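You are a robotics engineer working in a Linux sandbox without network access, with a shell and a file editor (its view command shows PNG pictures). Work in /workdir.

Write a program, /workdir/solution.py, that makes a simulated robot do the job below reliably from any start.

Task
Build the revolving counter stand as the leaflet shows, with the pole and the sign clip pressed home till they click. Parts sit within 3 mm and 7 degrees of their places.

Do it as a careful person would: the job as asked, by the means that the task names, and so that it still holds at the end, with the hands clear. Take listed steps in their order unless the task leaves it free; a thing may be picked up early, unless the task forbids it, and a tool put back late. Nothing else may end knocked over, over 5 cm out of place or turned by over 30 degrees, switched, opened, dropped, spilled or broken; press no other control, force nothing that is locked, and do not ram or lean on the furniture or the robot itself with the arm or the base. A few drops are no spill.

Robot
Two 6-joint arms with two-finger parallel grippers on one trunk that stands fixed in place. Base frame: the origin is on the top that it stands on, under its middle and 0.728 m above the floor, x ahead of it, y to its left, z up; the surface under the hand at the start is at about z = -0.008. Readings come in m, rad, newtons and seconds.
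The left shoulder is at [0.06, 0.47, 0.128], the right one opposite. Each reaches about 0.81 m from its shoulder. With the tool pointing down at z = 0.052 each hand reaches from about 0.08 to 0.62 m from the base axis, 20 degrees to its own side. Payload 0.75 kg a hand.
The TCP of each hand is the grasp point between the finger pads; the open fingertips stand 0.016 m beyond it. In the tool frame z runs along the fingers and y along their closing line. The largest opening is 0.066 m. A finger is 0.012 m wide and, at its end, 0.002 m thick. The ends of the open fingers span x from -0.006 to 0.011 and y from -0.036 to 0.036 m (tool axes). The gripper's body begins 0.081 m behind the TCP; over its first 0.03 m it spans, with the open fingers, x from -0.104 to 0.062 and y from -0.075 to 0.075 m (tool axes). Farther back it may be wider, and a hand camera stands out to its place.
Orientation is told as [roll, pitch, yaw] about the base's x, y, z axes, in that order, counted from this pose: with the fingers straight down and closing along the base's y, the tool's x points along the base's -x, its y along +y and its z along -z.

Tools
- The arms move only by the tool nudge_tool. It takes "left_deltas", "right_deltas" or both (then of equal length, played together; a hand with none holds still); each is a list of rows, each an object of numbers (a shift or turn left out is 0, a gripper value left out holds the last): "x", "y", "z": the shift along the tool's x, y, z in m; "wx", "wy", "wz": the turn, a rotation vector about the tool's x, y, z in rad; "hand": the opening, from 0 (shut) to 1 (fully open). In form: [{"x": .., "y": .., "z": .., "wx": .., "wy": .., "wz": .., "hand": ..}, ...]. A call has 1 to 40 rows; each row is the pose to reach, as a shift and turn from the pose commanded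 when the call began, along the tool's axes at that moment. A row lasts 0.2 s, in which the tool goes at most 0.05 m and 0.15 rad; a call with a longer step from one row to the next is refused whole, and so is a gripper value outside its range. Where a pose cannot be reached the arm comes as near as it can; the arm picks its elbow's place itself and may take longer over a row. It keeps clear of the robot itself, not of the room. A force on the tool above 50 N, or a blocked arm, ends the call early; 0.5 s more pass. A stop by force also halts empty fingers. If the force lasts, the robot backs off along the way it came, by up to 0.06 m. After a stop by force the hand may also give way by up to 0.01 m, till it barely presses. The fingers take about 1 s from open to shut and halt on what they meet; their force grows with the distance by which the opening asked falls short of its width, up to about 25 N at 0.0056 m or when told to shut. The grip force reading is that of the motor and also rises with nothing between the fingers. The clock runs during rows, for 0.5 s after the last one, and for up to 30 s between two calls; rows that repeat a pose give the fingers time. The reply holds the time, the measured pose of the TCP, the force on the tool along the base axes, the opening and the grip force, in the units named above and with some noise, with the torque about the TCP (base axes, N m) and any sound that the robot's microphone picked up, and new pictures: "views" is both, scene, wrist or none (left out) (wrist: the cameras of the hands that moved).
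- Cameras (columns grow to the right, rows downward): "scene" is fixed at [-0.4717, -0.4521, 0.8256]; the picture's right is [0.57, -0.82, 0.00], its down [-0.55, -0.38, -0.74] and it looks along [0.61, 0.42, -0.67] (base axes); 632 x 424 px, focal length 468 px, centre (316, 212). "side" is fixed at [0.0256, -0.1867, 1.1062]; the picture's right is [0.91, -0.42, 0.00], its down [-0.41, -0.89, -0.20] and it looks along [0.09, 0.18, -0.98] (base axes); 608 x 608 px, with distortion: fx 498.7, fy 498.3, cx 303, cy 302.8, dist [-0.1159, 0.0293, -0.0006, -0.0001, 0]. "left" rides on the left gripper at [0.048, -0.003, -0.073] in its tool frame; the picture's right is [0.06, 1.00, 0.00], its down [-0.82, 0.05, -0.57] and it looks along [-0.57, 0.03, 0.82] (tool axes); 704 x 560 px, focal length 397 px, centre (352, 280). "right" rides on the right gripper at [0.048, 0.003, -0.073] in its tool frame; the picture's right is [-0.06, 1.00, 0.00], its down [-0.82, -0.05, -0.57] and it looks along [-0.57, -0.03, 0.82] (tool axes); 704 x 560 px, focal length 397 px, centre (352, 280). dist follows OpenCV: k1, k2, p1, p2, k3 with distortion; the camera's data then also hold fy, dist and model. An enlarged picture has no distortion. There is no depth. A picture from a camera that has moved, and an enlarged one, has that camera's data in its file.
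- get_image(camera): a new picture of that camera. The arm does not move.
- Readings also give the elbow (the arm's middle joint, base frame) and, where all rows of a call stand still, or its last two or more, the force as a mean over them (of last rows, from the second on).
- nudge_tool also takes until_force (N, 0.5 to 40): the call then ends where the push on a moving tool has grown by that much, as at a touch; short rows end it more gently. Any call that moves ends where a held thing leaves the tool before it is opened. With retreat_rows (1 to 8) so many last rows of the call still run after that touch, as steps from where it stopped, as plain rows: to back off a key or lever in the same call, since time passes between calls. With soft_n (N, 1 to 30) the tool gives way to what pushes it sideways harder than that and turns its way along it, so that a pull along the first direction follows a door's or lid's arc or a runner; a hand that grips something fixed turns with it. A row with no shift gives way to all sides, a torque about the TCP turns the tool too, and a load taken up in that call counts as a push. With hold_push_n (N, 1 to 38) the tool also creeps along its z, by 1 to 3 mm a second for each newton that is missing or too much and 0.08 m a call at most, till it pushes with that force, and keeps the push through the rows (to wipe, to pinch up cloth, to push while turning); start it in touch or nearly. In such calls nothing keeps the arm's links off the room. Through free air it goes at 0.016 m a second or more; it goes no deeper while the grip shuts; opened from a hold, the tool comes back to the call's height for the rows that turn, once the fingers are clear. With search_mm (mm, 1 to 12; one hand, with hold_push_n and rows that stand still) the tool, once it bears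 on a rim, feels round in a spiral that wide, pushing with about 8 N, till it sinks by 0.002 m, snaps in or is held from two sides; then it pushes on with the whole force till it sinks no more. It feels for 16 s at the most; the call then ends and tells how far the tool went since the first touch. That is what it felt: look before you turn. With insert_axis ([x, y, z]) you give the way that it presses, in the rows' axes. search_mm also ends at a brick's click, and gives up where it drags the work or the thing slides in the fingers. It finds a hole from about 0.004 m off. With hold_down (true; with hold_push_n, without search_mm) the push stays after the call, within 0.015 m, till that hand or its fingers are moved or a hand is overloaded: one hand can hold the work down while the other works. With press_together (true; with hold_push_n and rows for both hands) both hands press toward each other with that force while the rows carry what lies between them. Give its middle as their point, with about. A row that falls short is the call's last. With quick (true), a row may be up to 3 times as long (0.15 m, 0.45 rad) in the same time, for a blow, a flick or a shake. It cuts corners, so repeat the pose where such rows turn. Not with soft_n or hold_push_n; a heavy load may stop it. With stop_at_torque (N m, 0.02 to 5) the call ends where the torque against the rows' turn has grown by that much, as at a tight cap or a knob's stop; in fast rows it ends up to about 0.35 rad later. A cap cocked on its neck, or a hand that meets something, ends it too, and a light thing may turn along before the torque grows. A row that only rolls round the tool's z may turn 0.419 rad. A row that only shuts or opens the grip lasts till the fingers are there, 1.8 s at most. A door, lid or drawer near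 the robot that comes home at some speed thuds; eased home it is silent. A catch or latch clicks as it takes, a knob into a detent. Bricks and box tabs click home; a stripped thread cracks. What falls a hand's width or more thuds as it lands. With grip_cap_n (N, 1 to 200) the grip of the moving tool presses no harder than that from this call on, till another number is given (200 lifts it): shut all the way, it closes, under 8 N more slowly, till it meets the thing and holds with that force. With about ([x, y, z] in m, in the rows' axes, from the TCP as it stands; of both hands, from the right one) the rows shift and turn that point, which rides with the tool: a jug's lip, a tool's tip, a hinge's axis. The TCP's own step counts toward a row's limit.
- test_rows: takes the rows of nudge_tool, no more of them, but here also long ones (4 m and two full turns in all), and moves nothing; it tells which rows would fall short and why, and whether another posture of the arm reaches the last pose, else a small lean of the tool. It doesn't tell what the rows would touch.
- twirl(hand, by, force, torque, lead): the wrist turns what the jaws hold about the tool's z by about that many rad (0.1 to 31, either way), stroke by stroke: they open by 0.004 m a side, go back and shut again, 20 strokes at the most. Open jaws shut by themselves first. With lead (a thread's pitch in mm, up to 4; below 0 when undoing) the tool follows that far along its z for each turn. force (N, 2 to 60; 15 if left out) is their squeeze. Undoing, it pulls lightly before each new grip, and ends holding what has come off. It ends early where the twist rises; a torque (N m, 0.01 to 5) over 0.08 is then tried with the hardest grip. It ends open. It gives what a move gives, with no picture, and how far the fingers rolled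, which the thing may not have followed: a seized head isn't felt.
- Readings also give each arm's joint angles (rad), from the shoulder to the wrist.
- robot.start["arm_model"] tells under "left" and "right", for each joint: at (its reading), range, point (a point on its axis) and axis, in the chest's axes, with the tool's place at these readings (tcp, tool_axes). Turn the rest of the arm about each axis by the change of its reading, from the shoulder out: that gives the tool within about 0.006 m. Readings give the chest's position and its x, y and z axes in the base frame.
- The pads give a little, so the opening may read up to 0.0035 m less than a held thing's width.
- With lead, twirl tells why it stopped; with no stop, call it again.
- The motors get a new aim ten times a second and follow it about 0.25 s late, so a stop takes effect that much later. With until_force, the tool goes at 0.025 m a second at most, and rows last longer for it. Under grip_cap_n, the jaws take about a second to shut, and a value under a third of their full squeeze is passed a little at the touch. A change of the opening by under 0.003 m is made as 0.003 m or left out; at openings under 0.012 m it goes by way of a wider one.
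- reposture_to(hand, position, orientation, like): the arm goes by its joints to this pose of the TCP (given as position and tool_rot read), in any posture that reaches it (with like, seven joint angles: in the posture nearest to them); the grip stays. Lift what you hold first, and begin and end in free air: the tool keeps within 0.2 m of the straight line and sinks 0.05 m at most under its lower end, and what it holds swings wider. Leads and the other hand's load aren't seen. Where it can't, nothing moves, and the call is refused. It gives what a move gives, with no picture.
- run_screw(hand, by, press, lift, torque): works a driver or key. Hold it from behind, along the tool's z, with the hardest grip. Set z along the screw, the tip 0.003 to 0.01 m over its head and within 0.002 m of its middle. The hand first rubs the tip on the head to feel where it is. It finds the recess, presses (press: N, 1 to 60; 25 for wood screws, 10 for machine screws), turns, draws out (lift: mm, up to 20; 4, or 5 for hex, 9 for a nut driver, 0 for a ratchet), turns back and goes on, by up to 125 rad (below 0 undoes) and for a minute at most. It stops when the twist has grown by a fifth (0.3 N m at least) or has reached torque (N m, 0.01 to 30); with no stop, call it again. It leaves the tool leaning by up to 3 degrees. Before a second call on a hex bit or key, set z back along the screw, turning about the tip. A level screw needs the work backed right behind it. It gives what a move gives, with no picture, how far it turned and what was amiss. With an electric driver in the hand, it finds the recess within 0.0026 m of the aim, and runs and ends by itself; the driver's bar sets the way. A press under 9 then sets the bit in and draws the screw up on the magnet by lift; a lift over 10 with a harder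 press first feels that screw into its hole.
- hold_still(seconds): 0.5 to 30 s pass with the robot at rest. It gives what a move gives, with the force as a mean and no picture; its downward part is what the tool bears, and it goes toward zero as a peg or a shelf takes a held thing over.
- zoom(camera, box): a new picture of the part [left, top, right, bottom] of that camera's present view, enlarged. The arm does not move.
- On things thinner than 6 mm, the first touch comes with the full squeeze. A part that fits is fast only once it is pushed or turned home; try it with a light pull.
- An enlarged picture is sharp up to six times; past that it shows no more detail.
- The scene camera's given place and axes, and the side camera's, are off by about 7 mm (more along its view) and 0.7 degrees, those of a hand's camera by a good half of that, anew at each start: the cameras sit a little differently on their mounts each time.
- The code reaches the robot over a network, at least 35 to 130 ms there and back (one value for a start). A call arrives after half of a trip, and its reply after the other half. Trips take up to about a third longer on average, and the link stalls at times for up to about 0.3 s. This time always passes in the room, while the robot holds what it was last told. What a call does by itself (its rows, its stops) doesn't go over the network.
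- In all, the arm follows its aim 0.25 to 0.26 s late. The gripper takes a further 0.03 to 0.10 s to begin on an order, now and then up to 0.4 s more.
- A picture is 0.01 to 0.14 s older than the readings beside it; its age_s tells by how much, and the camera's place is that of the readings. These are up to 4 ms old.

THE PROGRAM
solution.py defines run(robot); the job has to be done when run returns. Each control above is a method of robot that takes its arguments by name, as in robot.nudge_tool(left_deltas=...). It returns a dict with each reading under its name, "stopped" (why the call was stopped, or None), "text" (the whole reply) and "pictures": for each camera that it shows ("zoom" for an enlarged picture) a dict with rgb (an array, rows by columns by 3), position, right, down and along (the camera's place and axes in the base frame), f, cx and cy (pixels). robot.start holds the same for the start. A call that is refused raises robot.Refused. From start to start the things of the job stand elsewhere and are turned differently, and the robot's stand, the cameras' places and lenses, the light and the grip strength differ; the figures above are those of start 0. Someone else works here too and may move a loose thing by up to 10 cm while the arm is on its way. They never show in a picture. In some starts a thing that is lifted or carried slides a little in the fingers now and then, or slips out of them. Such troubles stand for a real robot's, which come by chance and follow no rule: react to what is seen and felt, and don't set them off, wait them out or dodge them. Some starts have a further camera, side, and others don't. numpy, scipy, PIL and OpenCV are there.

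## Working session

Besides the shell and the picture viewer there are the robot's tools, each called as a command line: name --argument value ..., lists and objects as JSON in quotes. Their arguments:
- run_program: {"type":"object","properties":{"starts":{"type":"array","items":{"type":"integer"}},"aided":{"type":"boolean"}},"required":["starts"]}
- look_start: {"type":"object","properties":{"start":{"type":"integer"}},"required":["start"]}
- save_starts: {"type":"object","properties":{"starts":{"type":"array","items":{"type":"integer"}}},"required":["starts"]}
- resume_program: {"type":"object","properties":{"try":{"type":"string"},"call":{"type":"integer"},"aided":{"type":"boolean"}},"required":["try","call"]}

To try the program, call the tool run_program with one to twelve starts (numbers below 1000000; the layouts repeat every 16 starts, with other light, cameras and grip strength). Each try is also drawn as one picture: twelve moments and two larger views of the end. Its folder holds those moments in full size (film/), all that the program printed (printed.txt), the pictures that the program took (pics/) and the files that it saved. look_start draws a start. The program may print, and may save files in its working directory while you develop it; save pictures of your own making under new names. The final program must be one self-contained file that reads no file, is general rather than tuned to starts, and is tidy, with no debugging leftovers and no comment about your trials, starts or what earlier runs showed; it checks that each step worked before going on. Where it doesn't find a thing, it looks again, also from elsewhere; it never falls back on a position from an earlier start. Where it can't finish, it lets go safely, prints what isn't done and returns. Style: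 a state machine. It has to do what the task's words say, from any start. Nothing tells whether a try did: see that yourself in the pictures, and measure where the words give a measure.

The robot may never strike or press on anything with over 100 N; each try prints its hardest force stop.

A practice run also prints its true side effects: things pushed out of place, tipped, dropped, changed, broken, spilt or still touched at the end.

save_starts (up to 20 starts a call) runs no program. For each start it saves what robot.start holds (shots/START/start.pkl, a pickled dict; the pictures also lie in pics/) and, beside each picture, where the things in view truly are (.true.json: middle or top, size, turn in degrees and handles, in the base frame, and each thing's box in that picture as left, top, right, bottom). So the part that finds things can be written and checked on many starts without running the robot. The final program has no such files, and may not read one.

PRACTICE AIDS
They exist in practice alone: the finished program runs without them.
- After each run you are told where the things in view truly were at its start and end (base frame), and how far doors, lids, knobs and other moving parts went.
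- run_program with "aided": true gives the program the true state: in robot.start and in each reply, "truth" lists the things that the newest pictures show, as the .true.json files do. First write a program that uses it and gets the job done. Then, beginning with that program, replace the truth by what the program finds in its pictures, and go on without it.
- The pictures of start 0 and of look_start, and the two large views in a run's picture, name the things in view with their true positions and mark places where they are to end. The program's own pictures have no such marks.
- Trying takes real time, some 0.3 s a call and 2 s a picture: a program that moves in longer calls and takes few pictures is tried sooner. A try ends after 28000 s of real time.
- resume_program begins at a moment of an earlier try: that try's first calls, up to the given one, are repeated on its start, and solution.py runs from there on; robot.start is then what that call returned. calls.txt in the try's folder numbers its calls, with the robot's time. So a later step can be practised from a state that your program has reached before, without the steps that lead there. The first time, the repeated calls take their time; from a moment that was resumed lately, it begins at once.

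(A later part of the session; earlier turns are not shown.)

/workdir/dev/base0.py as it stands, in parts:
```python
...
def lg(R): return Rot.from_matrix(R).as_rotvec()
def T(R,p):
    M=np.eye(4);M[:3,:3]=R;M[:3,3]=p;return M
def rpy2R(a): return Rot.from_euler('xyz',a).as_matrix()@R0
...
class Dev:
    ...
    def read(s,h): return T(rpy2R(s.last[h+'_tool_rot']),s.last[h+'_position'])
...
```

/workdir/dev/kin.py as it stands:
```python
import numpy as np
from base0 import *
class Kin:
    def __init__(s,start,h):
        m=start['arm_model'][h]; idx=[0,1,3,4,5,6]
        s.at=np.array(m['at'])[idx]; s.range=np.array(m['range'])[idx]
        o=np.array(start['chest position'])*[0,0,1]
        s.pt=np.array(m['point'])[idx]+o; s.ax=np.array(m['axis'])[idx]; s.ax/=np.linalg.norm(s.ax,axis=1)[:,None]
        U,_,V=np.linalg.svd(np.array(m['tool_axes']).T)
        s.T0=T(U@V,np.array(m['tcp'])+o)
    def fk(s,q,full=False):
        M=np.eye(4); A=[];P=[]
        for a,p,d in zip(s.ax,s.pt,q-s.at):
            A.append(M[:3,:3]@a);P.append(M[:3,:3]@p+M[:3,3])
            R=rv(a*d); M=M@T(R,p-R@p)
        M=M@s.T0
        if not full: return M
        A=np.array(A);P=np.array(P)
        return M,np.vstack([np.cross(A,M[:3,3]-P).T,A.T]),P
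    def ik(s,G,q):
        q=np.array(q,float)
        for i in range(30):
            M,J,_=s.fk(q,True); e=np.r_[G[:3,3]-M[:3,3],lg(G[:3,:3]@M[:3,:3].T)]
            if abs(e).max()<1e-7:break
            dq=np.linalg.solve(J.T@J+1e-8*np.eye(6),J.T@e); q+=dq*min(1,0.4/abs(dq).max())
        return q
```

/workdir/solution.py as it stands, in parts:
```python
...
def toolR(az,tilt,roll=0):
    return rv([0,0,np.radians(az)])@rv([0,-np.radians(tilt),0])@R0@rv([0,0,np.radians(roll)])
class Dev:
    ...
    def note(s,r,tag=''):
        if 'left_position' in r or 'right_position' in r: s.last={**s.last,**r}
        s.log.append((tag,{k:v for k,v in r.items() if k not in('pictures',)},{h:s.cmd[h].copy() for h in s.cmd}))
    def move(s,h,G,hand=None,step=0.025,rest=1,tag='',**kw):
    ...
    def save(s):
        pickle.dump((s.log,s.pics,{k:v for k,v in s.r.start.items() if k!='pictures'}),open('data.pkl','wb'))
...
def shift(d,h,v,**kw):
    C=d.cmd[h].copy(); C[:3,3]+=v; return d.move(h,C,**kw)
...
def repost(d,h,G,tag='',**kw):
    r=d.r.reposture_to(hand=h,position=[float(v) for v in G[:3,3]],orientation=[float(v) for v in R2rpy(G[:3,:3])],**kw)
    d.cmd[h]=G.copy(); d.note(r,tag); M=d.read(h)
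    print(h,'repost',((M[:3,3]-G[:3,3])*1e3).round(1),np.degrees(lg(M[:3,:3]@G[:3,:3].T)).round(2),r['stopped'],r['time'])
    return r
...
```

View /workdir/dev/m.png

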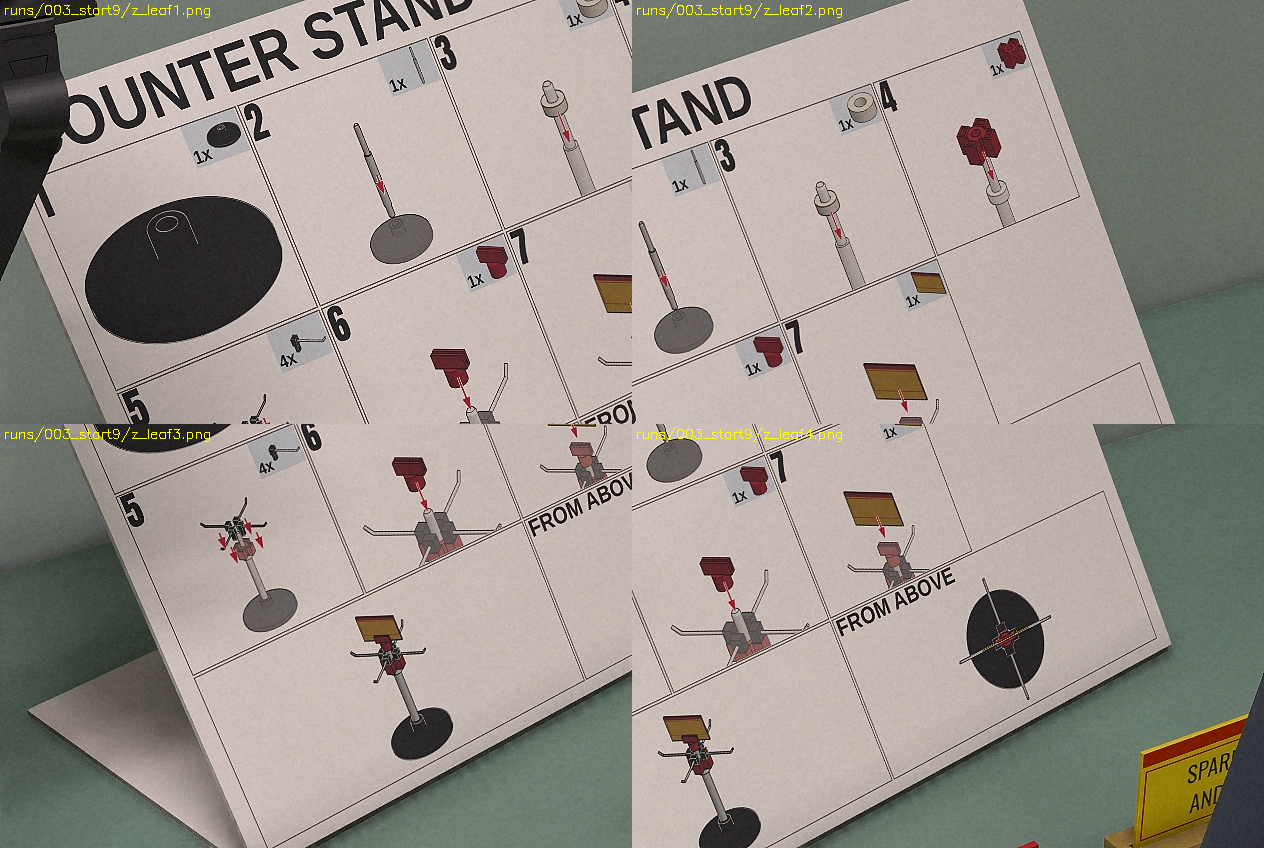

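View /workdir/dev/m2.png

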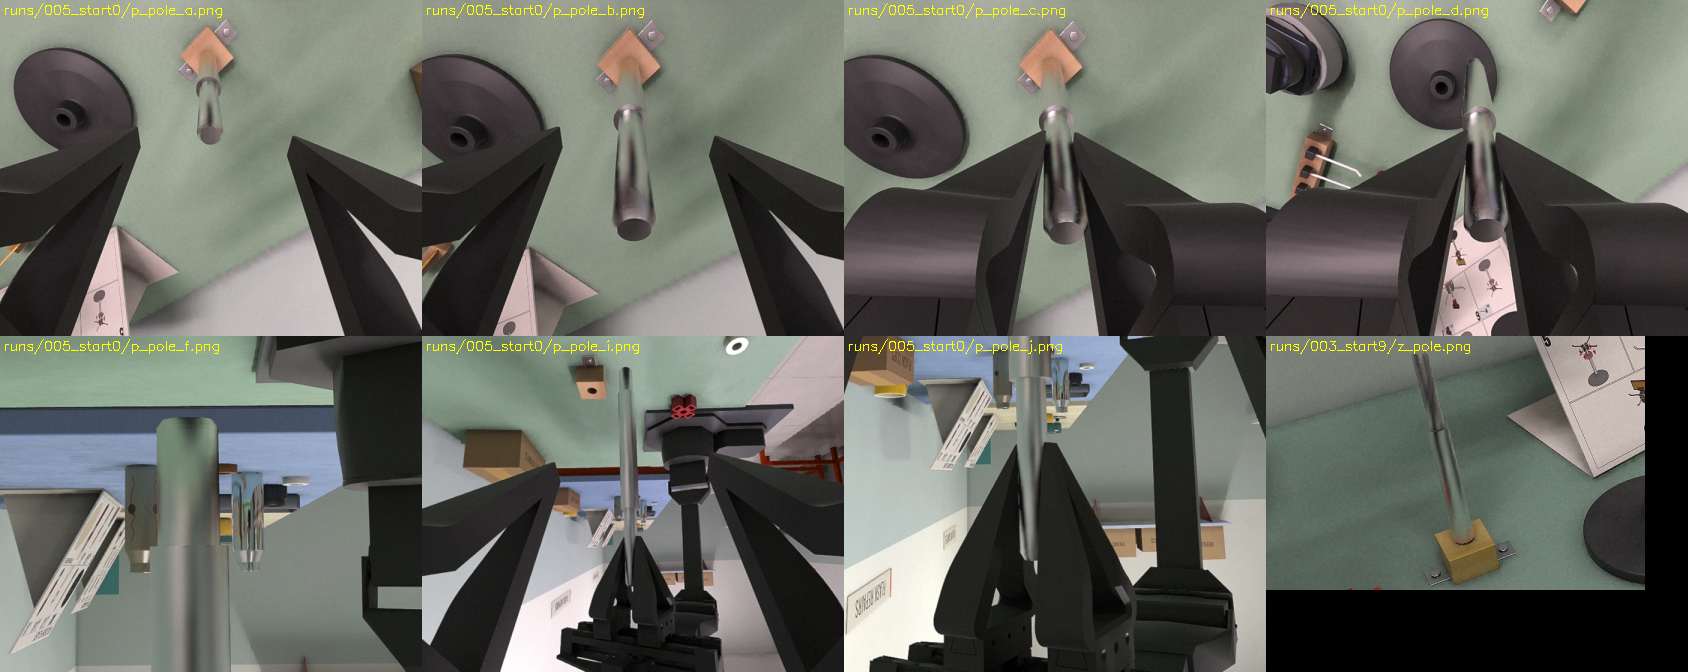

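```bash
cd /workdir/dev; cat > f1.py <<'EOF'
from kin import *
import matplotlib
EOF
python3 -c "import matplotlib; print(matplotlib.__version__)"; cat > f1.py <<'EOF'
from kin import *
rows=[]
for run in ['005','006','007']:
    log,pics,start=pickle.load(open(f'../runs/{run}_start0/data.pkl','rb'))
    K={h:Kin(start,h) for h in('left','right')}
    prev={h:None for h in K}
    for tag,r,cmd in log:
        for h in K:
            if h+'_position' not in r: continue
            q0=np.array(r[h+'_joint angles'])[[0,1,3,4,5,6]]
            q=K[h].ik(T(rpy2R(r[h+'_tool_rot']),r[h+'_position']),q0); qc=K[h].ik(cmd[h],q0)
            M,J,P=K[h].fk(q,True)
            tau=J.T@np.r_[r[h+'_contact_force'],r[h+'_wrist_torque']]
            if prev[h] is not None and abs(qc-prev[h][1]).max()>1e-4: rows.append((run,h,tag,q,qc,q-prev[h][0],qc-prev[h][1],tau,q-q0))
            prev[h]=(q,qc)
print(len(rows), np.array([r[8] for r in rows]).std(0))
for r in rows[60:110]:
    print(r[1][0],r[2][:8].ljust(8),'dq',(r[5]*1e3).round().astype(int),'lag',((r[4]-r[3])*1e3).round(1),'tau',r[7].round(2))
for h in ('left','right'):
  R=[r for r in rows if r[1]==h]; L=np.array([r[4]-r[3] for r in R]); Ta=np.array([r[7] for r in R])
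  for j in range(6):
    ok=abs(L[:,j])<0.05
    A=np.c_[L[ok,j],np.ones(ok.sum())]; c=np.linalg.lstsq(A,Ta[ok,j],rcond=None)[0]; print(h,j,c,np.std(Ta[ok,j]-A@c))
EOF
python3 f1.py; python3 - <<'EOF'
import pickle
st=pickle.load(open('/workdir/shots/0/start.pkl','rb'))
print(st['left_tool_rot'],st['left_position'],st['left_joint angles'],st['left_contact_force'])
print(st['arm_model']['left'])
EOF
```

```text
189 [0.0008 0.0008 0.0009 0.0011 0.001  0.0013]
r          dq [-119 -439  491  156 -566 -168] lag [ -2.  -25.3  -0.2   1.9  -3.4   0.7] tau [ 0.39 -0.24 -4.57  0.25 -2.43 -0.02]
r          dq [  -1   44  102   10 -171  -17] lag [-0.7  5.  -2.9  1.5 -5.6  1.4] tau [ 0.07 -2.14 -2.43  0.02 -0.13 -0.06]
r          dq [  0 -46 -80  -5 158   7] lag [ -0.5 -22.9 -21.5  -3.3   9.4  10.9] tau [ 0.42  2.59  2.08  0.17 -0.38 -0.04]
r          dq [ -328   -22    39   402    82 -1187] lag [ 1.   1.6 -6.1  1.7  1.3 -1.6] tau [ 0.8  -0.68  0.73  0.07  0.53 -0.05]
r          dq [  -1   62   67   37 -112  -73] lag [ 1.5  1.3 -1.2  1.  -4.5 -1.8] tau [-0.15 -1.78 -2.33  0.41  0.01 -0.03]
r          dq [  0 -34 -60 -37 108  69] lag [  1.6 -26.6 -13.9   2.2   5.3   2.7] tau [-0.33  2.58  2.56 -0.81 -0.45 -0.01]
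r          dq [ 483   31 -118 -652   33 2852] lag [  3.9  -0.9 -12.9  -2.5   2.9   4.1] tau [-0.62  0.94  4.34  0.08  1.95 -0.03]
r          dq [   0   73   80  -12 -155   33] lag [ 3.9 -2.2  3.6 -7.2 -7.9  6.5] tau [-0.28 -1.98 -2.3  -0.24 -0.06  0.05]
r          dq [  2 -45 -79  10 155 -26] lag [  2.3 -28.7 -14.2  -0.1   2.8  -2.9] tau [ 0.    2.55  2.46  0.16 -0.22 -0.02]
r          dq [ -223    61  -102   352   124 -3144] lag [ -1.9  -4.  -10.7  -0.5   2.6  -1.3] tau [ 0.26  0.87  3.8  -0.14  1.68  0.09]
r          dq [  -1   64   83    8 -150  -32] lag [-1.4 -0.8  0.3  3.2 -6.  -0.8] tau [ 0.33 -1.84 -2.02  0.3   0.07 -0.03]
r          dq [  0 -36 -81  -7 150  27] lag [ -1.5 -31.9 -12.4  -1.8   2.4   3.7] tau [-0.18  2.37  1.71 -0.27 -0.68 -0.03]
r          dq [ -99  -25   67  196  131 -320] lag [ -1.6 -25.9  -1.1   2.5   8.4  -1.7] tau [-0.55  0.08 -3.94  0.45 -3.03  0.03]
r          dq [ -2   5  42   3 -55 -23] lag [ 0.1  0.4 -1.4  5.2 -3.5 -5.8] tau [-0.39 -1.29 -1.69  0.18  0.26  0.05]
r          dq [ -1  -2 -29  -1  58  19] lag [  0.8 -28.9 -13.8   0.5   6.1   2.3] tau [-0.19  1.85  1.57 -0.52 -0.82 -0.06]
r          dq [ 407 -168   94 -374 -181  514] lag [  1.2 -23.    0.3  -1.2  -5.7   3.3] tau [-0.13 -0.17 -3.77 -0.03 -2.   -0.05]
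r          dq [  2  -1  14  -1 -25   0] lag [ -0.5 -14.1   0.9  -0.7  -4.    3.4] tau [-0.04 -0.57 -3.55  0.09 -1.52  0.04]
r          dq [ 0  0 -1  0 14  0] lag [ -0.5 -22.3 -13.4  -0.9   5.3   3.5] tau [-0.12  1.74  1.48  0.01 -0.6   0.01]
r          dq [  6 -31  18  -3   5 879] lag [  2.9 -21.1  -2.2   2.5   2.2   6.9] tau [-0.1  -0.11 -3.42 -0.07 -2.34 -0.01]
r          dq [  1   0  13   1 -21   1] lag [  1.7 -13.1   0.2   1.4  -0.5   6.2] tau [-0.33 -0.91 -3.5  -0.19 -1.24  0.02]
r          dq [ 0  0 -2 -1 17  1] lag [  1.6 -21.3 -12.8   2.8   6.    5.5] tau [-0.33  1.79  1.2  -0.18 -0.87  0.  ]
r          dq [  47  233 -250  -17  263  750] lag [  2.6  -3.8 -13.2   0.6   3.7   5.2] tau [-0.05  1.06  4.62 -0.15  1.8  -0.06]
r          dq [  0   9  -1  -1 -12   2] lag [ 2.4 -4.7  3.5  1.9 -7.9  4.2] tau [-0.14 -1.48 -1.2  -0.28  0.67 -0.07]
r          dq [-1  0  0  1 13 -1] lag [  2.9 -13.6 -11.4   1.1   2.8   4.3] tau [ 0.01  1.11  3.87 -0.02  1.29 -0.04]
r          dq [  10 -242  240   21 -253  791] lag [  0.4 -25.8   2.2   0.6  -4.7   2. ] tau [-0.41 -0.37 -4.4  -0.19 -2.2   0.01]
r          dq [ -1   0  16   1 -22  -1] lag [  1.1 -17.5   1.1  -0.6  -5.6   3. ] tau [-0.31 -0.71 -3.88 -0.07 -1.62  0.02]
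r          dq [ 1  0 -2 -1 14  3] lag [ -0.  -25.8 -12.3   0.3   3.4  -0.2] tau [-0.13  2.16  2.02  0.02 -0.63  0.04]
r          dq [ 11   2 -25   3   3 791] lag [  3.5  -2.5 -11.2  -2.3  -0.5   8.3] tau [-0.18  0.81  4.16 -0.11  1.78 -0.01]
r          dq [  0   8   1   0 -18   2] lag [ 3.2 -2.8  3.3 -1.8 -5.5  5.9] tau [-0.03 -1.42 -1.93 -0.01  0.12 -0.03]
r          dq [-1 -1  1  1 14 -1] lag [  4.   -9.9 -12.5  -3.    3.2   7.1] tau [-0.03  1.54  3.57  0.02  0.86  0.01]
r          dq [-406 -157   48 -162   39 -355] lag [ -2.  -18.9  -1.1  -5.6  -4.2  -3.1] tau [ 0.77 -0.24 -3.52  0.38 -1.86  0.08]
r          dq [-246   73  -64  157   50 -990] lag [  1.7   1.2 -13.5   0.9   5.1   0.3] tau [0.62 0.99 4.46 0.39 1.73 0.01]
r          dq [  52  172 -164  -76  148 -621] lag [  5.6   0.3 -13.3  -4.5   4.6  -5.1] tau [-0.46  0.75  4.18  0.04  1.68 -0.01]
r          dq [330 -98 -31  79   6 133] lag [  6.5 -27.5 -14.3   0.1   0.7   2.5] tau [-0.42  2.15  2.04 -0.47 -0.22 -0.06]
l          dq [ 433 -350  172    1  184 -606] lag [  1.8 -21.6   1.5   1.5   6.   -7.9] tau [-0.16 -0.13 -3.43 -0.09 -2.13 -0.03]
l          dq [ 231   40  215   62 -962 -135] lag [ 5.4  3.6  1.5  0.7 -8.3 -4.5] tau [-0.61 -2.49 -2.75 -0.31 -0.44 -0.03]
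l          dq [   1  -93  556  830 -872 -842] lag [   -3.8    37.5   137.4  1958.1   188.9 -1949.6] tau [ 0.39  0.6  -2.87  0.05 -0.45 -0.05]
r          dq [ 239  236  252    1 -510 -409] lag [ 2.  -0.9  1.8 -0.6 -4.4 -4.8] tau [-0.28 -2.07 -2.33 -0.12  0.04  0.02]
r          dq [   0   89  113    0 -201   -2] lag [ 1.8 -1.   4.  -0.1 -7.5 -3.1] tau [-0.41 -1.78 -2.18 -0.21 -0.16  0.03]
r +        dq [ 2  1  4  0 -5  1] lag [ 1.7 -3.2  3.5 -0.2 -8.4 -6.2] tau [-0.23 -1.65 -1.67 -0.13  0.1   0.02]
r          dq [   0   80   54    0 -134    0] lag [ 0.7 -1.   2.3 -0.1 -5.8 -3.2] tau [ 0.06 -2.1  -2.46  0.01 -0.26  0.01]
r +        dq [ 0  0  1  0 -2  0] lag [ 1.2 -2.2  2.9 -0.2 -8.8 -5.8] tau [-0.44 -1.95 -1.48 -0.23  0.26  0.  ]
r +        dq [-1  0  2  1 -8 -8] lag [ 2.3 -3.   1.7 -1.3 -4.  -0.2] tau [ 0.23 -1.79 -2.27 -0.02 -0.28 -0.05]
r          dq [   0 -117 -112    1  264   -1] lag [ -0.3 -31.8 -14.4   2.8   6.   -5.1] tau [-0.24  2.63  2.07 -0.13 -0.48  0.  ]
r          dq [  52  189 -597    4  386 1571] lag [  3.8  -0.4 -18.1   0.3   6.5   4.3] tau [-0.44  1.41  5.05 -0.32  2.68 -0.04]
r +        dq [  5   6 -20  -1  11   5] lag [  2.4  -6.2 -13.4   1.3   0.5   3.3] tau [-0.5   0.09  1.52 -0.34  1.42  0.01]
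r          dq [    1     2     1     3    -1 -1565] lag [-1.1 -8.4  0.3 -2.5 -3.  -6.3] tau [ 0.47 -1.48 -1.27  0.21  0.13  0.  ]
r +        dq [ 0 -1  2 -4 -2 -7] lag [ -2.  -13.9  -1.6  -0.8  -2.9  -4.6] tau [ 0.08 -1.43 -2.44  0.16 -0.8   0.05]
r          dq [ -330  -341   939  1858  -755 -1781] lag [ -2.5  -0.2   5.3  17.9   7.6 -13.1] tau [ 0.43 -2.37 -3.01  0.71  0.49 -0.08]
r +        dq [ -3   1  11  27   7 -20] lag [-1.8 -1.  -1.1  4.9  7.2 -3.2] tau [ 0.02 -1.76 -2.05  0.54  0.28 -0.02]
left 0 [-7.1723  0.0219] 0.2790793933904677
left 1 [-17.0471  -0.058 ] 0.9854050890438045
left 2 [-10.6536  -0.5392] 2.815731700807897
left 3 [1.6243 0.0014] 0.26826393075781485
left 4 [-36.6383  -0.7053] 1.5184713963687153
left 5 [-0.213  0.006] 0.03992670688359843
right 0 [-54.3396  -0.0179] 0.27179249086927076
right 1 [-67.2231  -0.709 ] 1.343830156149809
right 2 [-307.8284   -1.5038] 1.5618398745166813
right 3 [11.2429 -0.0479] 0.21282377947256154
right 4 [30.5126  0.161 ] 1.3568636296704684
right 5 [-2.0745 -0.0056] 0.04109722100423169
[0.007, 0.005, 0.002] [0.3142, 0.2775, 0.2845] [0.649, -0.113, 0.0, 1.511, 0.0, 1.752, 0.649] [1.0, -0.8, 0.2]
{'at': [0.64926, -0.11362, 0.0, 1.51215, -0.0007, 1.75214, 0.64961], 'range': [[-3.05433, 3.05433], [-1.81514, 1.22173], [0.0, 0.0], [0.03491, 3.10669], [-3.05433, 3.05433], [-1.8326, 2.19911], [-3.05433, 3.05433]], 'point': [[0.06, 0.47, -0.048], [0.06, 0.47, 0.0], [0.06, 0.47, 0.0], [0.08, 0.4548, 0.3049], [0.237, 0.3357, 0.3391], [0.3155, 0.2761, 0.3563], [0.3148, 0.2768, 0.2515]], 'axis': [[0.0, 0.0, -1.0], [0.6045, 0.7966, 0.0], [0.0, 0.0, 0.0], [0.6045, 0.7966, 0.0], [-0.7848, 0.5956, -0.1714], [0.6044, 0.7967, 0.0007], [0.0069, -0.0061, 1.0]], 'slides': [False, False, False, False, False, False, False], 'tcp': [0.3142, 0.2773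, 0.1565], 'tool_axes': [[-1.0, -0.0014, 0.0061], [-0.0013, 1.0, 0.0061], [-0.0061, 0.0061, -1.0]]}Traceback (most recent call last):
  File "<string>", line 1, in <module>
    import matplotlib; print(matplotlib.__version__)
    ^^^^^^^^^^^^^^^^^
ModuleNotFoundError: No module named 'matplotlib'
```

```bash
cd /workdir/dev; cat > e5.py <<'EOF'
import sys; sys.path.insert(0,'/workdir/dev')
from kin import *
def run(robot):
    d=Dev(robot); h='right'; K=Kin(robot.start,h)
    repost(d,'left',T(toolR(-20,0),[0.3,0.38,0.3]))
    G=T(toolR(78,25),[0.17,0.0,0.24]); repost(d,h,G)
    q0=K.ik(G,np.array(d.last[h+'_joint angles'])[[0,1,3,4,5,6]])
    sg=np.array([1,1,-1,1,1,1.])
    for a in list(range(0,60,3))+list(range(60,-30,-3)):
        d.move(h,K.fk(q0+sg*a*1e-3),rest=0,tag='st')
    for i in range(6): d.move(h,d.cmd[h],rest=0,tag='zero')
    d.note(robot.hold_still(seconds=5),'hold'); d.note(robot.hold_still(seconds=20),'hold')
    rng=np.random.default_rng(0)
    for i in range(30):
        d.move(h,K.fk(q0+rng.normal(size=6)*0.03),rest=0,step=0.004 if i%2 else 0.03,tag='slow' if i%2 else 'fast')
    # press on table
    for az,tilt,p in ((78,25,[0.27,-0.08]),):
        d.move(h,T(toolR(az,tilt),[*p,0.2]),hand=0); d.move(h,T(toolR(az,tilt),[*p,0.03]))
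        for i in range(16): shift(d,h,[0,0,-0.004],rest=2,tag='press')
        for i in range(16): shift(d,h,[0,0,0.004],rest=2,tag='press')
        d.move(h,T(toolR(az,tilt),[*p,0.2]))
    d.save()
EOF
cp e5.py ../solution.py
```

```text
(no output)
```

run_program --starts '[0]' --aided true

```text
start 0: the program ran to its end; ended at 170 s after 125 calls; force stops 2, the hardest at 66 N; side effects: none; picture: runs/008_start0/film.png
truly, at the start (base frame, m): cast stand foot middle [0.186, 0.063, 0.016], turned -113.0 degrees; bearing ring middle [0.041, 0.188, -0.002], turned -108.0 degrees; hook hub middle [0.092, 0.336, 0.005], turned -42.0 degrees; display hook middle [0.087, -0.149, 0.016], turned -1.0 degrees; display hook middle [0.086, -0.194, 0.016], turned -1.0 degrees; display hook middle [0.085, -0.24, 0.016], turned -1.0 degrees; display hook middle [0.084, -0.285, 0.016], turned -1.0 degrees; sign card middle [0.244, -0.26, 0.028], turned -91.0 degrees; stand pole middle [0.266, 0.249, 0.115], turned -91.0 degrees; sign clip middle [0.164, -0.162, 0.01], turned -83.0 degrees; leaflet middle [0.423, -0.351, 0.134], turned -101.0 degrees; carton of carded spares middle [0.552, 0.533, 0.042], turned -95.0 degrees
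truly, at the end (base frame, m): cast stand foot middle [0.186, 0.063, 0.016], turned -113.0 degrees; bearing ring middle [0.041, 0.188, -0.002], turned -108.0 degrees; hook hub middle [0.092, 0.336, 0.005], turned -42.0 degrees; display hook middle [0.087, -0.149, 0.016], turned -1.0 degrees; display hook middle [0.086, -0.194, 0.016], turned -1.0 degrees; display hook middle [0.085, -0.24, 0.016], turned -1.0 degrees; display hook middle [0.084, -0.285, 0.016], turned -1.0 degrees; sign card middle [0.244, -0.26, 0.028], turned -91.0 degrees; stand pole middle [0.266, 0.249, 0.115], turned -91.0 degrees; sign clip middle [0.164, -0.162, 0.01], turned -83.0 degrees; leaflet middle [0.423, -0.351, 0.134], turned -101.0 degrees; carton of carded spares middle [0.552, 0.533, 0.042], turned -95.0 degrees
left repost [ 5.4 -3.5 -6.4] [ 0.51  1.4  -0.11] None 1.3
right repost [  2.6   2.5 -18.2] [-2.38  0.73 -0.39] None 3.0
right press goal [ 0.27 -0.08 -0.01] err mm [ 1.1 -0.4 18.9] deg [ 0.9  -0.09  0.09] F [0.0, -1.5, -0.9] w 0.0 q [1.005, 0.297, 0.0, 2.044, 0.403, 0.405, -0.696] stopped in row 3 (right hand): the force on the tool passed its limit at 66 N (the readings are from after the stop); the commanded pose is now the measured one
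right press goal [ 0.27  -0.08  -0.034] err mm [ 0.8  1.5 42.9] deg [ 2.41 -0.14  0.27] F [-1.2, 0.2, 1.6] w 0.0003 q [1.0, 0.297, 0.0, 2.056, 0.476, 0.379, -0.773] stopped in row 3 (right hand): the force on the tool passed its limit at 64 N (the readings are from after the stop); the commanded pose is now the measured one
```

```bash
cd /workdir/dev; cat > f2.py <<'EOF'
from kin import *
log,pics,start=pickle.load(open(f'../runs/008_start0/data.pkl','rb'))
h='right';K=Kin(start,h); prev=None
def qof(r):
    q0=np.array(r[h+'_joint angles'])[[0,1,3,4,5,6]]; M,J,_=K.fk(q0,True); G=T(rpy2R(r[h+'_tool_rot']),r[h+'_position'])
    e=np.r_[G[:3,3]-M[:3,3],lg(G[:3,:3]@M[:3,:3].T)]; W=np.diag([1/0.05e-3]*3+[1/0.4e-3]*3)**2
    return q0+np.linalg.solve(J.T@W@J+np.eye(6)/0.4e-3**2,J.T@W@e),e
E=[]
for i,(tag,r,cmd) in enumerate(log[1:]):
    q,e=qof(r); qc=K.ik(cmd[h],q); E.append(e)
    if prev is not None:
        if tag=='press': print(tag,'cmd',cmd[h][2,3].round(4),'pos',r[h+'_position'],'lag',((qc-q)*1e3).round(1),r[h+'_contact_force'],r[h+'_wrist_torque']) if i<108 else 0
        elif tag!='st' or i%2==0 or 20<i<36: print(tag.ljust(4),'dq',((q-prev)*1e3).round().astype(int),'lag',((qc-q)*1e3).round(1), r[h+'_contact_force'])
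    prev=q
print(np.mean(E,0)*1e3,np.std(E,0)*1e3)
EOF
python3 f2.py
```

```text
st   dq [ 3  0  3  0 -2  0] lag [  4.2 -33.6  -7.    2.6   1.4   1.3] [5.1, 17.5, 5.5]
st   dq [3 0 0 0 1 2] lag [  0.1 -27.6 -13.3   8.4   5.   -3.3] [1.8, 5.4, -2.5]
st   dq [ 2  0 -1  9  0  2] lag [  1.7 -21.8 -15.1   2.    1.4  -2.1] [-1.1, -5.5, -6.3]
st   dq [ 4  0 -4  2  1  3] lag [  1.6 -15.5 -15.9   6.6   5.4  -1.2] [-1.4, -10.3, -7.6]
st   dq [ 5  0 -3  0  2  5] lag [  1.7  -9.2 -18.1   3.3   6.2  -1. ] [-0.8, -7.7, -4.7]
st   dq [ 3  0 -1  0  0  4] lag [  2.2  -3.2 -19.1   7.6   8.9  -1.7] [-2.0, -15.8, -7.5]
st   dq [ 3  1 -1  0  0  0] lag [  3.9  -0.8 -17.7   1.2   7.6   6.4] [-1.1, -11.0, -3.9]
st   dq [ 6  2 -2  0  1  7] lag [ -0.2  -3.5 -13.6   7.4   1.6   1. ] [-2.0, -13.5, -5.7]
st   dq [4 0 0 0 0 3] lag [  2.2  -2.8 -14.6   3.5   4.1   3.6] [-1.6, -11.2, -3.8]
st   dq [ 3  0  0  2 -1  3] lag [  2.5  -3.5 -13.3   5.7   1.5   3.4] [-0.5, -8.4, -1.3]
st   dq [2 3 0 8 0 0] lag [  3.8  -3.2 -15.8   0.3   4.1   6.1] [-2.5, -14.7, -7.0]
st   dq [ 0  1  0 -1  1  0] lag [  0.9  -6.7 -12.9  -1.2   0.    2.8] [-2.4, -11.2, -4.8]
st   dq [ 0  1 -1 -4  0  0] lag [ -2.1 -10.5  -9.4  -0.3  -3.4  -0.4] [-1.6, -12.7, -4.1]
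st   dq [-4  0  0  0  0 -3] lag [ -1.1 -13.3  -6.1  -2.9  -6.6  -0.2] [-0.6, -1.3, 1.1]
st   dq [-2  0  1  0 -9 -4] lag [ -1.6 -16.5  -4.4  -5.5  -0.4   1.3] [0.2, 7.7, 5.2]
st   dq [-4  0  0  0  0 -3] lag [ -0.7 -19.5  -1.2  -8.1  -3.5   1.5] [0.2, 6.4, 3.3]
st   dq [ -1   0   0 -10   0  -1] lag [ -2.9 -22.7   1.8  -1.1  -6.6  -0.1] [0.8, 8.7, 5.5]
st   dq [-2  0  3 -2 -4 -3] lag [ -3.7 -25.3   1.3  -1.8  -5.5  -0.5] [1.3, 12.2, 6.7]
st   dq [-4  1  2  0  0 -5] lag [ -2.5 -29.    2.7  -5.1  -8.7   1.1] [1.2, 13.2, 6.6]
st   dq [-2  0  4 -7 -5 -2] lag [ -3.9 -31.9   1.3  -0.7  -6.4  -0. ] [1.9, 15.6, 6.9]
st   dq [-5  0  1  0  0 -5] lag [ -1.8 -34.5   3.   -3.9  -9.8   1.9] [1.3, 16.0, 5.6]
st   dq [-1  0  6 -5 -7  0] lag [ -3.6 -38.    0.4  -2.   -5.9  -1.4] [3.0, 18.1, 6.5]
st   dq [-5 -2  3  0 -1 -6] lag [ -1.2 -39.3   0.5  -5.   -7.7   1.6] [3.1, 19.0, 5.4]
st   dq [-1 -2  3 -7 -6 -1] lag [ -3.2 -39.9   0.1  -0.6  -4.8  -0.7] [4.0, 18.4, 5.9]
st   dq [-4 -2  0  0  0 -4] lag [ -2.2 -41.1   2.9  -3.3  -7.8   0.5] [3.4, 16.9, 4.2]
st   dq [-1 -6  7 -7 -7 -2] lag [ -4.  -38.2  -1.1   0.8  -3.6  -0.4] [2.7, 18.7, 5.4]
st   dq [-6 -1  1  0  0 -6] lag [ -0.6 -42.3   4.6  -4.5 -10.    3.4] [3.0, 16.6, 4.4]
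st   dq [-4 -1  0  0  0 -3] lag [ -2.9 -40.7   2.7  -1.7  -6.7   1.2] [1.3, 11.3, 1.3]
st   dq [-3 -2  0 -2  0 -2] lag [ -1.6 -43.9   8.6  -3.2 -13.2  -0.8] [2.8, 15.7, 3.0]
st   dq [-6 -2  2 -1 -2 -6] lag [ -1.8 -42.1   5.4  -2.8 -10.2  -0.6] [3.3, 17.6, 5.5]
st   dq [-5 -3  4  0 -1 -5] lag [ -2.3 -40.5   1.9  -4.   -8.   -1.2] [3.1, 16.7, 4.4]
st   dq [-6 -1  0  0  0 -6] lag [ -0.3 -41.5   4.1  -4.2  -8.2   1.6] [3.7, 17.9, 6.3]
st   dq [-5 -4  2 -1  0 -4] lag [ -1.  -38.    1.2  -4.9  -5.9   0.6] [4.6, 17.3, 6.2]
zero dq [0 0 0 0 0 0] lag [ -0.8 -37.8   1.1  -4.8  -6.    0.6] [2.4, 18.0, 5.8]
zero dq [0 0 0 0 0 0] lag [ -0.8 -37.8   1.1  -4.8  -6.    0.6] [3.2, 18.0, 5.7]
zero dq [0 0 0 0 0 0] lag [ -0.8 -37.8   1.1  -4.8  -6.    0.6] [4.0, 17.0, 6.0]
zero dq [0 0 0 0 0 0] lag [ -0.8 -37.8   1.1  -4.8  -6.    0.6] [3.9, 18.4, 5.9]
zero dq [0 0 0 0 0 0] lag [ -0.8 -37.8   1.1  -4.8  -6.    0.6] [3.5, 18.2, 6.7]
zero dq [0 0 0 0 0 0] lag [ -0.8 -37.8   1.1  -4.8  -6.    0.6] [3.8, 17.5, 5.8]
hold dq [0 0 0 0 0 0] lag [ -0.8 -37.8   1.1  -4.8  -6.    0.6] [3.9, 18.1, 5.3]
hold dq [0 0 0 0 0 0] lag [ -0.8 -37.8   1.1  -4.8  -6.    0.6] [3.1, 17.0, 5.3]
fast dq [27  0  1 20  0 38] lag [  3.2 -14.4  -7.4   5.4   5.4   0.1] [1.6, 4.9, 2.6]
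slow dq [ 33  22 -32 -31   4  -7] lag [  5.3  -4.4 -15.8  -5.   -0.8  -2.3] [-2.8, -14.3, -6.0]
fast dq [-98   2 -21   6   4  -7] lag [ -5.5 -41.5 -10.7   5.1  -2.7  -6. ] [-0.1, 1.3, -7.1]
slow dq [75  0 23 62 -4 15] lag [ 2.  -3.3 -0.3  5.7 -2.6 -1.3] [0.7, 1.8, 4.8]
fast dq [ 14   1  -7 -61   4  -1] lag [  2.4 -33.1 -11.3  -2.1  -0.1  -4.2] [-0.1, -3.7, -9.0]
slow dq [-52  -5   5  39  25  -2] lag [ -2.7 -37.4   0.7   2.3  -5.    1.4] [2.2, 8.6, -1.8]
fast dq [  3  -1  31  27 -47  29] lag [  4.9 -33.9  -1.7   3.6  -2.    7.6] [4.7, 17.3, 5.7]
slow dq [ 59  -1  -6 -44  76  16] lag [  5.5  -5.3 -11.1  -6.8   3.7   4.6] [-0.8, -13.1, -6.3]
fast dq [ 13  15   0 -25 -30 -38] lag [  6.3  -4.3  -8.3  -9.  -10.    3.7] [-1.4, -11.8, -1.5]
slow dq [-83   3  -1  44 -40 -38] lag [ -3.  -34.5  -4.8   3.7  -5.8   1.8] [1.1, 7.0, -0.1]
fast dq [ 19 -43  33 -33  33  13] lag [  3.5 -38.5   1.8   1.    7.1   1.3] [5.6, 15.9, 2.7]
slow dq [ 59  39 -16 -45   4  25] lag [  5.4  -2.5 -15.4  -4.8  -5.2   4.9] [-2.1, -14.6, -4.4]
fast dq [-11 -20  14  18 -14   9] lag [ -1.2 -40.9   5.9   3.3 -12.1   3.3] [2.9, 17.8, 5.3]
slow dq [-26  40 -28  20  -7 -55] lag [ -3.6  -2.6 -15.3   3.5   3.6  -2.7] [-5.3, -14.6, -6.2]
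fast dq [-41  -5  -3  60  -5  75] lag [ -2.6 -38.8  -0.3   1.4  -3.1   5.7] [4.1, 18.1, 5.2]
slow dq [ 23  -1 -11 -54  17 -13] lag [  4.4  -9.7 -20.   -5.3  10.   -1.4] [-2.9, -12.3, -8.3]
fast dq [ 15 -36 -32 -23  15  -2] lag [  2.8 -38.1 -15.7  -2.3   2.5  -0.7] [1.7, -0.5, -8.6]
slow dq [ -7 -19  55   4 -34  -9] lag [ -0.3 -34.1  -4.5  -2.6  -0.2  -2.9] [3.1, 19.1, 6.3]
fast dq [-58   9 -26  32  10 -10] lag [ -5.    0.9 -22.1   7.2   8.5  -5.6] [-5.0, -14.3, -8.1]
slow dq [80 -1 41 21 29 23] lag [  3.2 -32.8  -2.7   5.2   7.1   0.5] [3.7, 15.0, 3.0]
fast dq [  4  17 -23 -56 -20 -49] lag [  2.2  -1.5 -20.3  -3.4  -1.9  -8.6] [-2.6, -14.8, -4.7]
slow dq [-62   3 -25   9 -24  18] lag [ -1.9 -21.6 -15.1  -0.1  -4.8   4.7] [-2.9, -7.3, -5.4]
fast dq [45 12  2 64 65 24] lag [ 6.4 -1.8 -0.6 -1.9  4.1  7. ] [0.6, 0.3, 4.2]
slow dq [-74   5   9 -15 -21 -16] lag [-1.  -9.3  1.1 -5.8 -6.   0.4] [0.4, 4.5, 7.5]
fast dq [ 75 -20 -50 -18 -32  17] lag [  4.8 -37.2 -16.   -3.8  -9.    4.5] [0.9, 0.5, -6.3]
slow dq [-10   1  15 -17  11 -66] lag [ -3.8 -24.9   0.4   1.5   3.6  -6.7] [0.8, 9.9, 4.5]
fast dq [  8   0   1 -47   9  24] lag [  5.8 -30.5 -10.9  -7.9   9.8   4.9] [2.6, 6.5, -1.9]
slow dq [-19   0  81  63  -4 -31] lag [ -0.5 -34.   -2.3  -0.    1.2   0.1] [2.8, 14.8, 3.7]
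fast dq [ 61   8 -14   0  26  53] lag [  4.   -7.2 -10.8   2.6  -0.1   2.6] [-2.6, -14.9, -7.2]
slow dq [-24   0 -76  30 -75 -14] lag [ -3.4 -39.8 -11.3   2.4 -10.7  -1.4] [-0.1, 4.0, -4.8]
     dq [-343 -109  304  127  -80 -373] lag [ -4.1 -35.6   2.1   4.   -6.2  -4.5] [8.7, 15.2, 3.1]
     dq [  -1  197  311  143 -525 -190] lag [ -2.9  -1.8   4.8   6.2 -11.7  -5.7] [1.6, 3.5, 6.7]
press cmd 0.026 pos [0.2686, -0.0802, 0.0255] lag [-2.1 -1.5  2.7  3.9 -9.1 -4.3] [1.5, 3.8, 7.1] [-0.37, 0.25, 0.11]
press cmd 0.022 pos [0.2684, -0.0801, 0.0208] lag [-2.5 -3.3  3.2  4.4 -9.2 -4.6] [1.8, 2.9, 6.3] [-0.36, 0.23, 0.15]
press cmd 0.018 pos [0.2691, -0.08, 0.0171] lag [-1.2 -3.4  4.3  3.8 -9.1 -2. ] [1.6, 3.6, 6.9] [-0.34, 0.26, 0.14]
press cmd 0.014 pos [0.2689, -0.08, 0.0127] lag [-1.8 -3.8  3.8  5.4 -8.6 -5.2] [2.0, 2.6, 6.3] [-0.34, 0.27, 0.15]
press cmd 0.01 pos [0.2693, -0.0797, 0.009] lag [-1.5 -3.7  4.5  5.8 -7.8 -7.3] [1.8, 3.3, 6.2] [-0.34, 0.22, 0.17]
press cmd 0.006 pos [0.2693, -0.0797, 0.0088] lag [ -0.6   5.    6.6   8.6 -17.7 -10.8] [0.0, -2.5, 16.5] [-0.58, 0.37, 0.16]
press cmd 0.002 pos [0.2692, -0.0798, 0.0088] lag [  0.7  16.5   2.9   3.  -19.7  -4.8] [-3.4, -8.2, 26.3] [-0.7, 0.43, 0.14]
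press cmd -0.002 pos [0.2691, -0.0799, 0.0088] lag [  1.4  27.5   1.5   4.1 -25.5  -7.5] [-5.6, -14.1, 33.3] [-0.82, 0.5, 0.13]
press cmd -0.006 pos [0.2691, -0.0799, 0.0087] lag [  2.4  38.    0.5   5.1 -31.3  -8.9] [-8.4, -20.6, 41.0] [-0.97, 0.56, 0.1]
press cmd -0.01 pos [0.2711, -0.0804, 0.0089] lag [  6.8  48.3   0.5  10.6 -35.7 -11.2] [0.0, -1.5, -0.9] [0.13, -0.23, -0.01]
press cmd -0.014 pos [0.2701, -0.0799, 0.0093] lag [  6.3  59.2   1.4  11.2 -46.6 -16.7] [-0.1, -1.1, 4.2] [-0.34, 0.29, 0.13]
press cmd -0.018 pos [0.2709, -0.0785, 0.009] lag [  6.2  66.4   3.6  15.  -48.6 -19.6] [1.7, -0.7, 8.5] [-0.4, 0.29, 0.18]
press cmd -0.022 pos [0.271, -0.0785, 0.0089] lag [  7.6  76.7   3.2  18.1 -56.1 -19.5] [-0.6, -8.2, 20.7] [-0.6, 0.41, 0.21]
press cmd -0.026 pos [0.2709, -0.0785, 0.0089] lag [  8.1  87.7   2.   24.3 -62.7 -25.4] [-4.4, -15.6, 30.1] [-0.78, 0.49, 0.21]
press cmd -0.03 pos [0.2709, -0.0786, 0.0088] lag [  9.7  99.1  -1.6  22.6 -66.4 -24.5] [-6.5, -20.9, 37.0] [-0.91, 0.55, 0.19]
press cmd -0.034 pos [0.2708, -0.0785, 0.0089] lag [ 11.1 110.3  -3.3  24.8 -73.3 -28.5] [-1.2, 0.2, 1.6] [0.04, -0.13, 0.01]
press cmd -0.03 pos [0.2706, -0.0793, 0.0088] lag [ 10.9 100.8  -4.8  15.7 -65.6 -19.4] [0.7, 2.4, -4.9] [0.33, -0.28, -0.18]
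     dq [ -11 -194 -360 -129  538  180] lag [ 22.6  41.   51.5 -27.8 -84.8  21.2] [-0.8, 0.2, -8.4]
[ 0.0528  0.0484  0.0376  0.1343 -0.2774  0.1015] [0.307  0.225  0.3648 1.0359 0.9313 1.1333]
```

```bash
cd /workdir/dev; cat > f3.py <<'EOF'
from kin import *
log,pics,start=pickle.load(open(f'../runs/008_start0/data.pkl','rb'))
h='right';K=Kin(start,h)
for i,(tag,r,cmd) in enumerate(log[1:34]):
    q0=np.array(r[h+'_joint angles'])[[0,1,3,4,5,6]]; G=T(rpy2R(r[h+'_tool_rot']),r[h+'_position']); q=K.ik(G,q0); qc=K.ik(cmd[h],q0)
    if i==0: Q=q0
    print(((qc-Q)*1e3).round(1),((q0-Q)*1e3).round().astype(int),((q-Q)*1e3).round(1),r[h+'_position'])
print(log[5][1]['text'])
import json; print(open('../shots/0/pics/000_left.json').read())
st=pickle.load(open('/workdir/shots/0/start.pkl','rb')); print({k:v for k,v in st['pictures']['left'].items() if k!='rgb'}); print(st.keys())
EOF
python3 f3.py
```

```text
[  4.5 -37.5   1.7  -0.6  -7.   -4. ] [0 0 0 0 0 0] [-0.1  0.9 -0.9  1.1  0.5 -1.6] [0.1726, 0.0025, 0.2218]
[  4.5 -37.5   1.7  -0.6  -7.   -4. ] [ 0 -1  3  0 -4 -2] [ 0.8 -0.5  2.3 -1.  -2.3 -0.9] [0.1725, 0.0023, 0.2215]
[  7.5 -34.5  -1.3   2.4  -4.   -1. ] [ 3 -1  5  0 -6 -2] [ 3.5 -0.9  5.7 -0.4 -5.4 -2.3] [0.1711, 0.0025, 0.2206]
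[ 10.5 -31.5  -4.3   5.4  -1.    2. ] [10 -1  5  0 -4  7] [11.1 -0.9  6.3 -1.2 -4.9  6.8] [0.1676, 0.0031, 0.2204]
[ 13.5 -28.5  -7.3   8.4   2.    5. ] [14 -1  5  0 -4  8] [13.4 -0.7  5.8 -0.  -2.6  8.6] [0.1662, 0.0031, 0.2203]
[ 16.5 -25.5 -10.3  11.4   5.    8. ] [15 -1  3  4  7 12] [15.8 -1.2  3.8  3.6  4.8 11.2] [0.1642, 0.0025, 0.2207]
[ 19.5 -22.5 -13.3  14.4   8.   11. ] [17 -1  2 12  7 14] [17.3 -0.7  2.  13.7  6.2 11.4] [0.1617, 0.0032, 0.2211]
[ 22.5 -19.5 -16.3  17.4  10.9  14. ] [21 -1  0 12  7 15] [19.9 -1.1 -0.2 12.6  7.7 14.2] [0.1607, 0.0035, 0.222]
[ 25.5 -16.5 -19.3  20.4  14.   17. ] [24 -1 -4 14  8 19] [23.7 -0.9 -3.6 14.3  8.9 17.1] [0.1587, 0.0044, 0.2231]
[ 28.5 -13.5 -22.3  23.4  17.   20. ] [24 -1 -5 23 12 19] [24.2 -2.3 -3.5 24.  11.  18.4] [0.1566, 0.0043, 0.2236]
[ 31.5 -10.5 -25.3  26.4  20.   23. ] [29 -1 -7 23 14 24] [30.1 -1.4 -6.9 22.6 13.4 24.5] [0.1541, 0.0051, 0.2243]
[ 34.5  -7.5 -28.3  29.4  23.   26. ] [ 33  -1 -12  25  17  27] [ 31.8  -1.8 -11.4  25.4  17.1  27. ] [0.1528, 0.0055, 0.2259]
[ 37.5  -4.5 -31.3  32.4  26.   29. ] [ 36  -1 -12  25  17  31] [ 35.2  -1.1 -12.6  25.1  17.5  30.2] [0.1513, 0.006, 0.226]
[ 40.5  -1.5 -34.3  35.4  29.   32. ] [ 36   2 -19  37  24  29] [ 35.9   0.5 -17.2  38.   23.3  28. ] [0.1486, 0.0065, 0.2266]
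[ 43.5   1.5 -37.3  38.4  32.   35. ] [ 40   2 -19  37  24  29] [ 39.1   3.6 -21.9  38.3  26.9  27.4] [0.1471, 0.0073, 0.2266]
[ 46.5   4.5 -40.3  41.4  35.   38. ] [ 43   9 -28  37  35  34] [ 43.7   9.4 -27.   37.6  35.   32.4] [0.145, 0.0077, 0.2251]
[ 49.5   7.5 -43.3  44.4  38.   41. ] [ 49  11 -30  37  36  40] [ 49.9  11.2 -30.1  36.5  36.8  40.5] [0.1423, 0.0086, 0.2252]
[ 52.5  10.5 -46.3  47.4  41.   44. ] [ 50  16 -35  47  40  40] [ 49.8  16.2 -35.8  46.9  41.1  40.6] [0.1406, 0.0097, 0.2247]
[ 55.5  13.5 -49.3  50.4  44.   47. ] [ 54  16 -35  47  40  43] [ 53.5  16.2 -34.3  46.6  39.5  44.1] [0.1389, 0.01, 0.2243]
[ 58.5  16.5 -52.3  53.4  47.   50. ] [ 56  23 -42  49  50  47] [ 56.1  22.6 -41.6  49.   49.   46.3] [0.1372, 0.0105, 0.2232]
[ 61.5  19.5 -55.3  56.4  50.   53. ] [ 59  23 -42  51  49  50] [ 59.1  22.5 -41.1  50.7  47.3  49.3] [0.1355, 0.011, 0.2232]
[ 64.5  22.5 -58.3  59.4  53.   56. ] [ 61  26 -42  60  49  50] [ 61.3  25.9 -43.1  57.8  49.3  50.9] [0.1332, 0.0117, 0.2222]
[ 61.5  19.5 -55.3  56.4  50.   53. ] [ 61  26 -42  58  50  50] [ 60.9  26.8 -43.4  57.   50.9  51. ] [0.1335, 0.0115, 0.2218]
[ 58.5  16.5 -52.3  53.4  47.   50. ] [ 61  26 -44  54  50  50] [ 60.9  27.  -42.9  53.   50.3  51.4] [0.1342, 0.0114, 0.2215]
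[ 55.5  13.5 -49.3  50.4  44.   47. ] [ 57  26 -44  54  50  47] [ 57.1  27.2 -44.   52.3  51.5  48.1] [0.1362, 0.0111, 0.2217]
[ 52.5  10.5 -46.3  47.4  41.   44. ] [ 54  26 -42  53  42  43] [ 54.2  27.  -41.6  53.   40.7  42.5] [0.1378, 0.0124, 0.2217]
[ 49.5   7.5 -43.3  44.4  38.   41. ] [ 50  26 -42  53  42  40] [ 50.3  27.3 -42.4  52.3  41.5  39.2] [0.1398, 0.0121, 0.2218]
[ 46.5   4.5 -40.3  41.4  35.   38. ] [ 50  26 -42  42  42  38] [ 49.   27.6 -42.7  43.6  41.9  37.4] [0.142, 0.0117, 0.2216]
[ 43.5   1.5 -37.3  38.4  32.   35. ] [ 47  26 -38  40  38  36] [ 47.   27.4 -39.6  40.9  38.3  34.5] [0.1435, 0.0115, 0.2208]
[ 40.5  -1.5 -34.3  35.4  29.   32. ] [ 43  28 -37  40  38  31] [ 42.6  27.  -36.   41.5  36.4  30.1] [0.1454, 0.0108, 0.2198]
[ 37.5  -4.5 -31.3  32.4  26.   29. ] [ 42  28 -31  33  33  29] [ 41.2  28.  -33.7  33.6  33.3  28.7] [0.1476, 0.0106, 0.2186]
[ 34.5  -7.5 -28.3  29.4  23.   26. ] [ 36  28 -31  33  33  24] [ 36.3  26.5 -30.4  33.4  31.7  24.2] [0.1499, 0.0097, 0.2182]
[ 31.5 -10.5 -25.3  26.4  20.   23. ] [ 35  28 -25  28  26  24] [ 35.2  27.8 -26.2  28.5  26.4  24.8] [0.1514, 0.0097, 0.2164]
time: 6.2
left_position: [0.3047, 0.3776, 0.2931]
left_tool_rot: [0.0, 0.028, -0.352]
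left_contact_force: [11.7, -5.6, 5.8]
left_wrist_torque: [-0.11, -0.28, -0.02]
left_width: 0.0661
left_gripper_force: 0.0
left_joint angles: [0.36, -0.283, 0.0, 1.653, 0.0, 1.801, 0.009]
left_elbow: [0.035, 0.4789, 0.433]
right_position: [0.1662, 0.0031, 0.2203]
right_tool_rot: [0.007, -0.391, 1.356]
right_contact_force: [1.8, 5.4, -2.5]
right_wrist_torque: [0.21, -0.01, 0.01]
right_width: 0.0661
right_gripper_force: 0.0
right_joint angles: [1.346, 0.168, 0.0, 1.431, 0.012, 1.15, -0.016]
right_elbow: [0.0839, -0.364, 0.4141]
right joints allow a turn about the tool's z of: [2.967, -2.967]
chest position: [0.0, -0.0001, 0.1279]
chest axes: [[1.0, 0.0, 0.0], [0.0, 1.0, 0.0], [0.0, 0.0, 1.0]]
{"position": [0.267, 0.2734, 0.3567], "right": [-0.0622, 0.9981, 0.0058], "down": [0.8205, 0.0477, 0.5697], "along": [0.5683, 0.0401, -0.8218], "f": 397.1, "cx": 352.0, "cy": 280.0, "age_s": 0.112}
{'position': array([0.267 , 0.2734, 0.3567]), 'right': array([-0.0622,  0.9981,  0.0058]), 'down': array([0.8205, 0.0477, 0.5697]), 'along': array([ 0.5683,  0.0401, -0.8218]), 'f': 397.1, 'cx': 352.0, 'cy': 280.0, 'age_s': 0.112}
dict_keys(['stopped', 'text', 'time', 'left_position', 'left_tool_rot', 'left_contact_force', 'left_wrist_torque', 'left_width', 'left_gripper_force', 'left_joint angles', 'left_elbow', 'right_position', 'right_tool_rot', 'right_contact_force', 'right_wrist_torque', 'right_width', 'right_gripper_force', 'right_joint angles', 'right_elbow', 'chest position', 'chest axes', 'pictures', 'arm_model'])
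```

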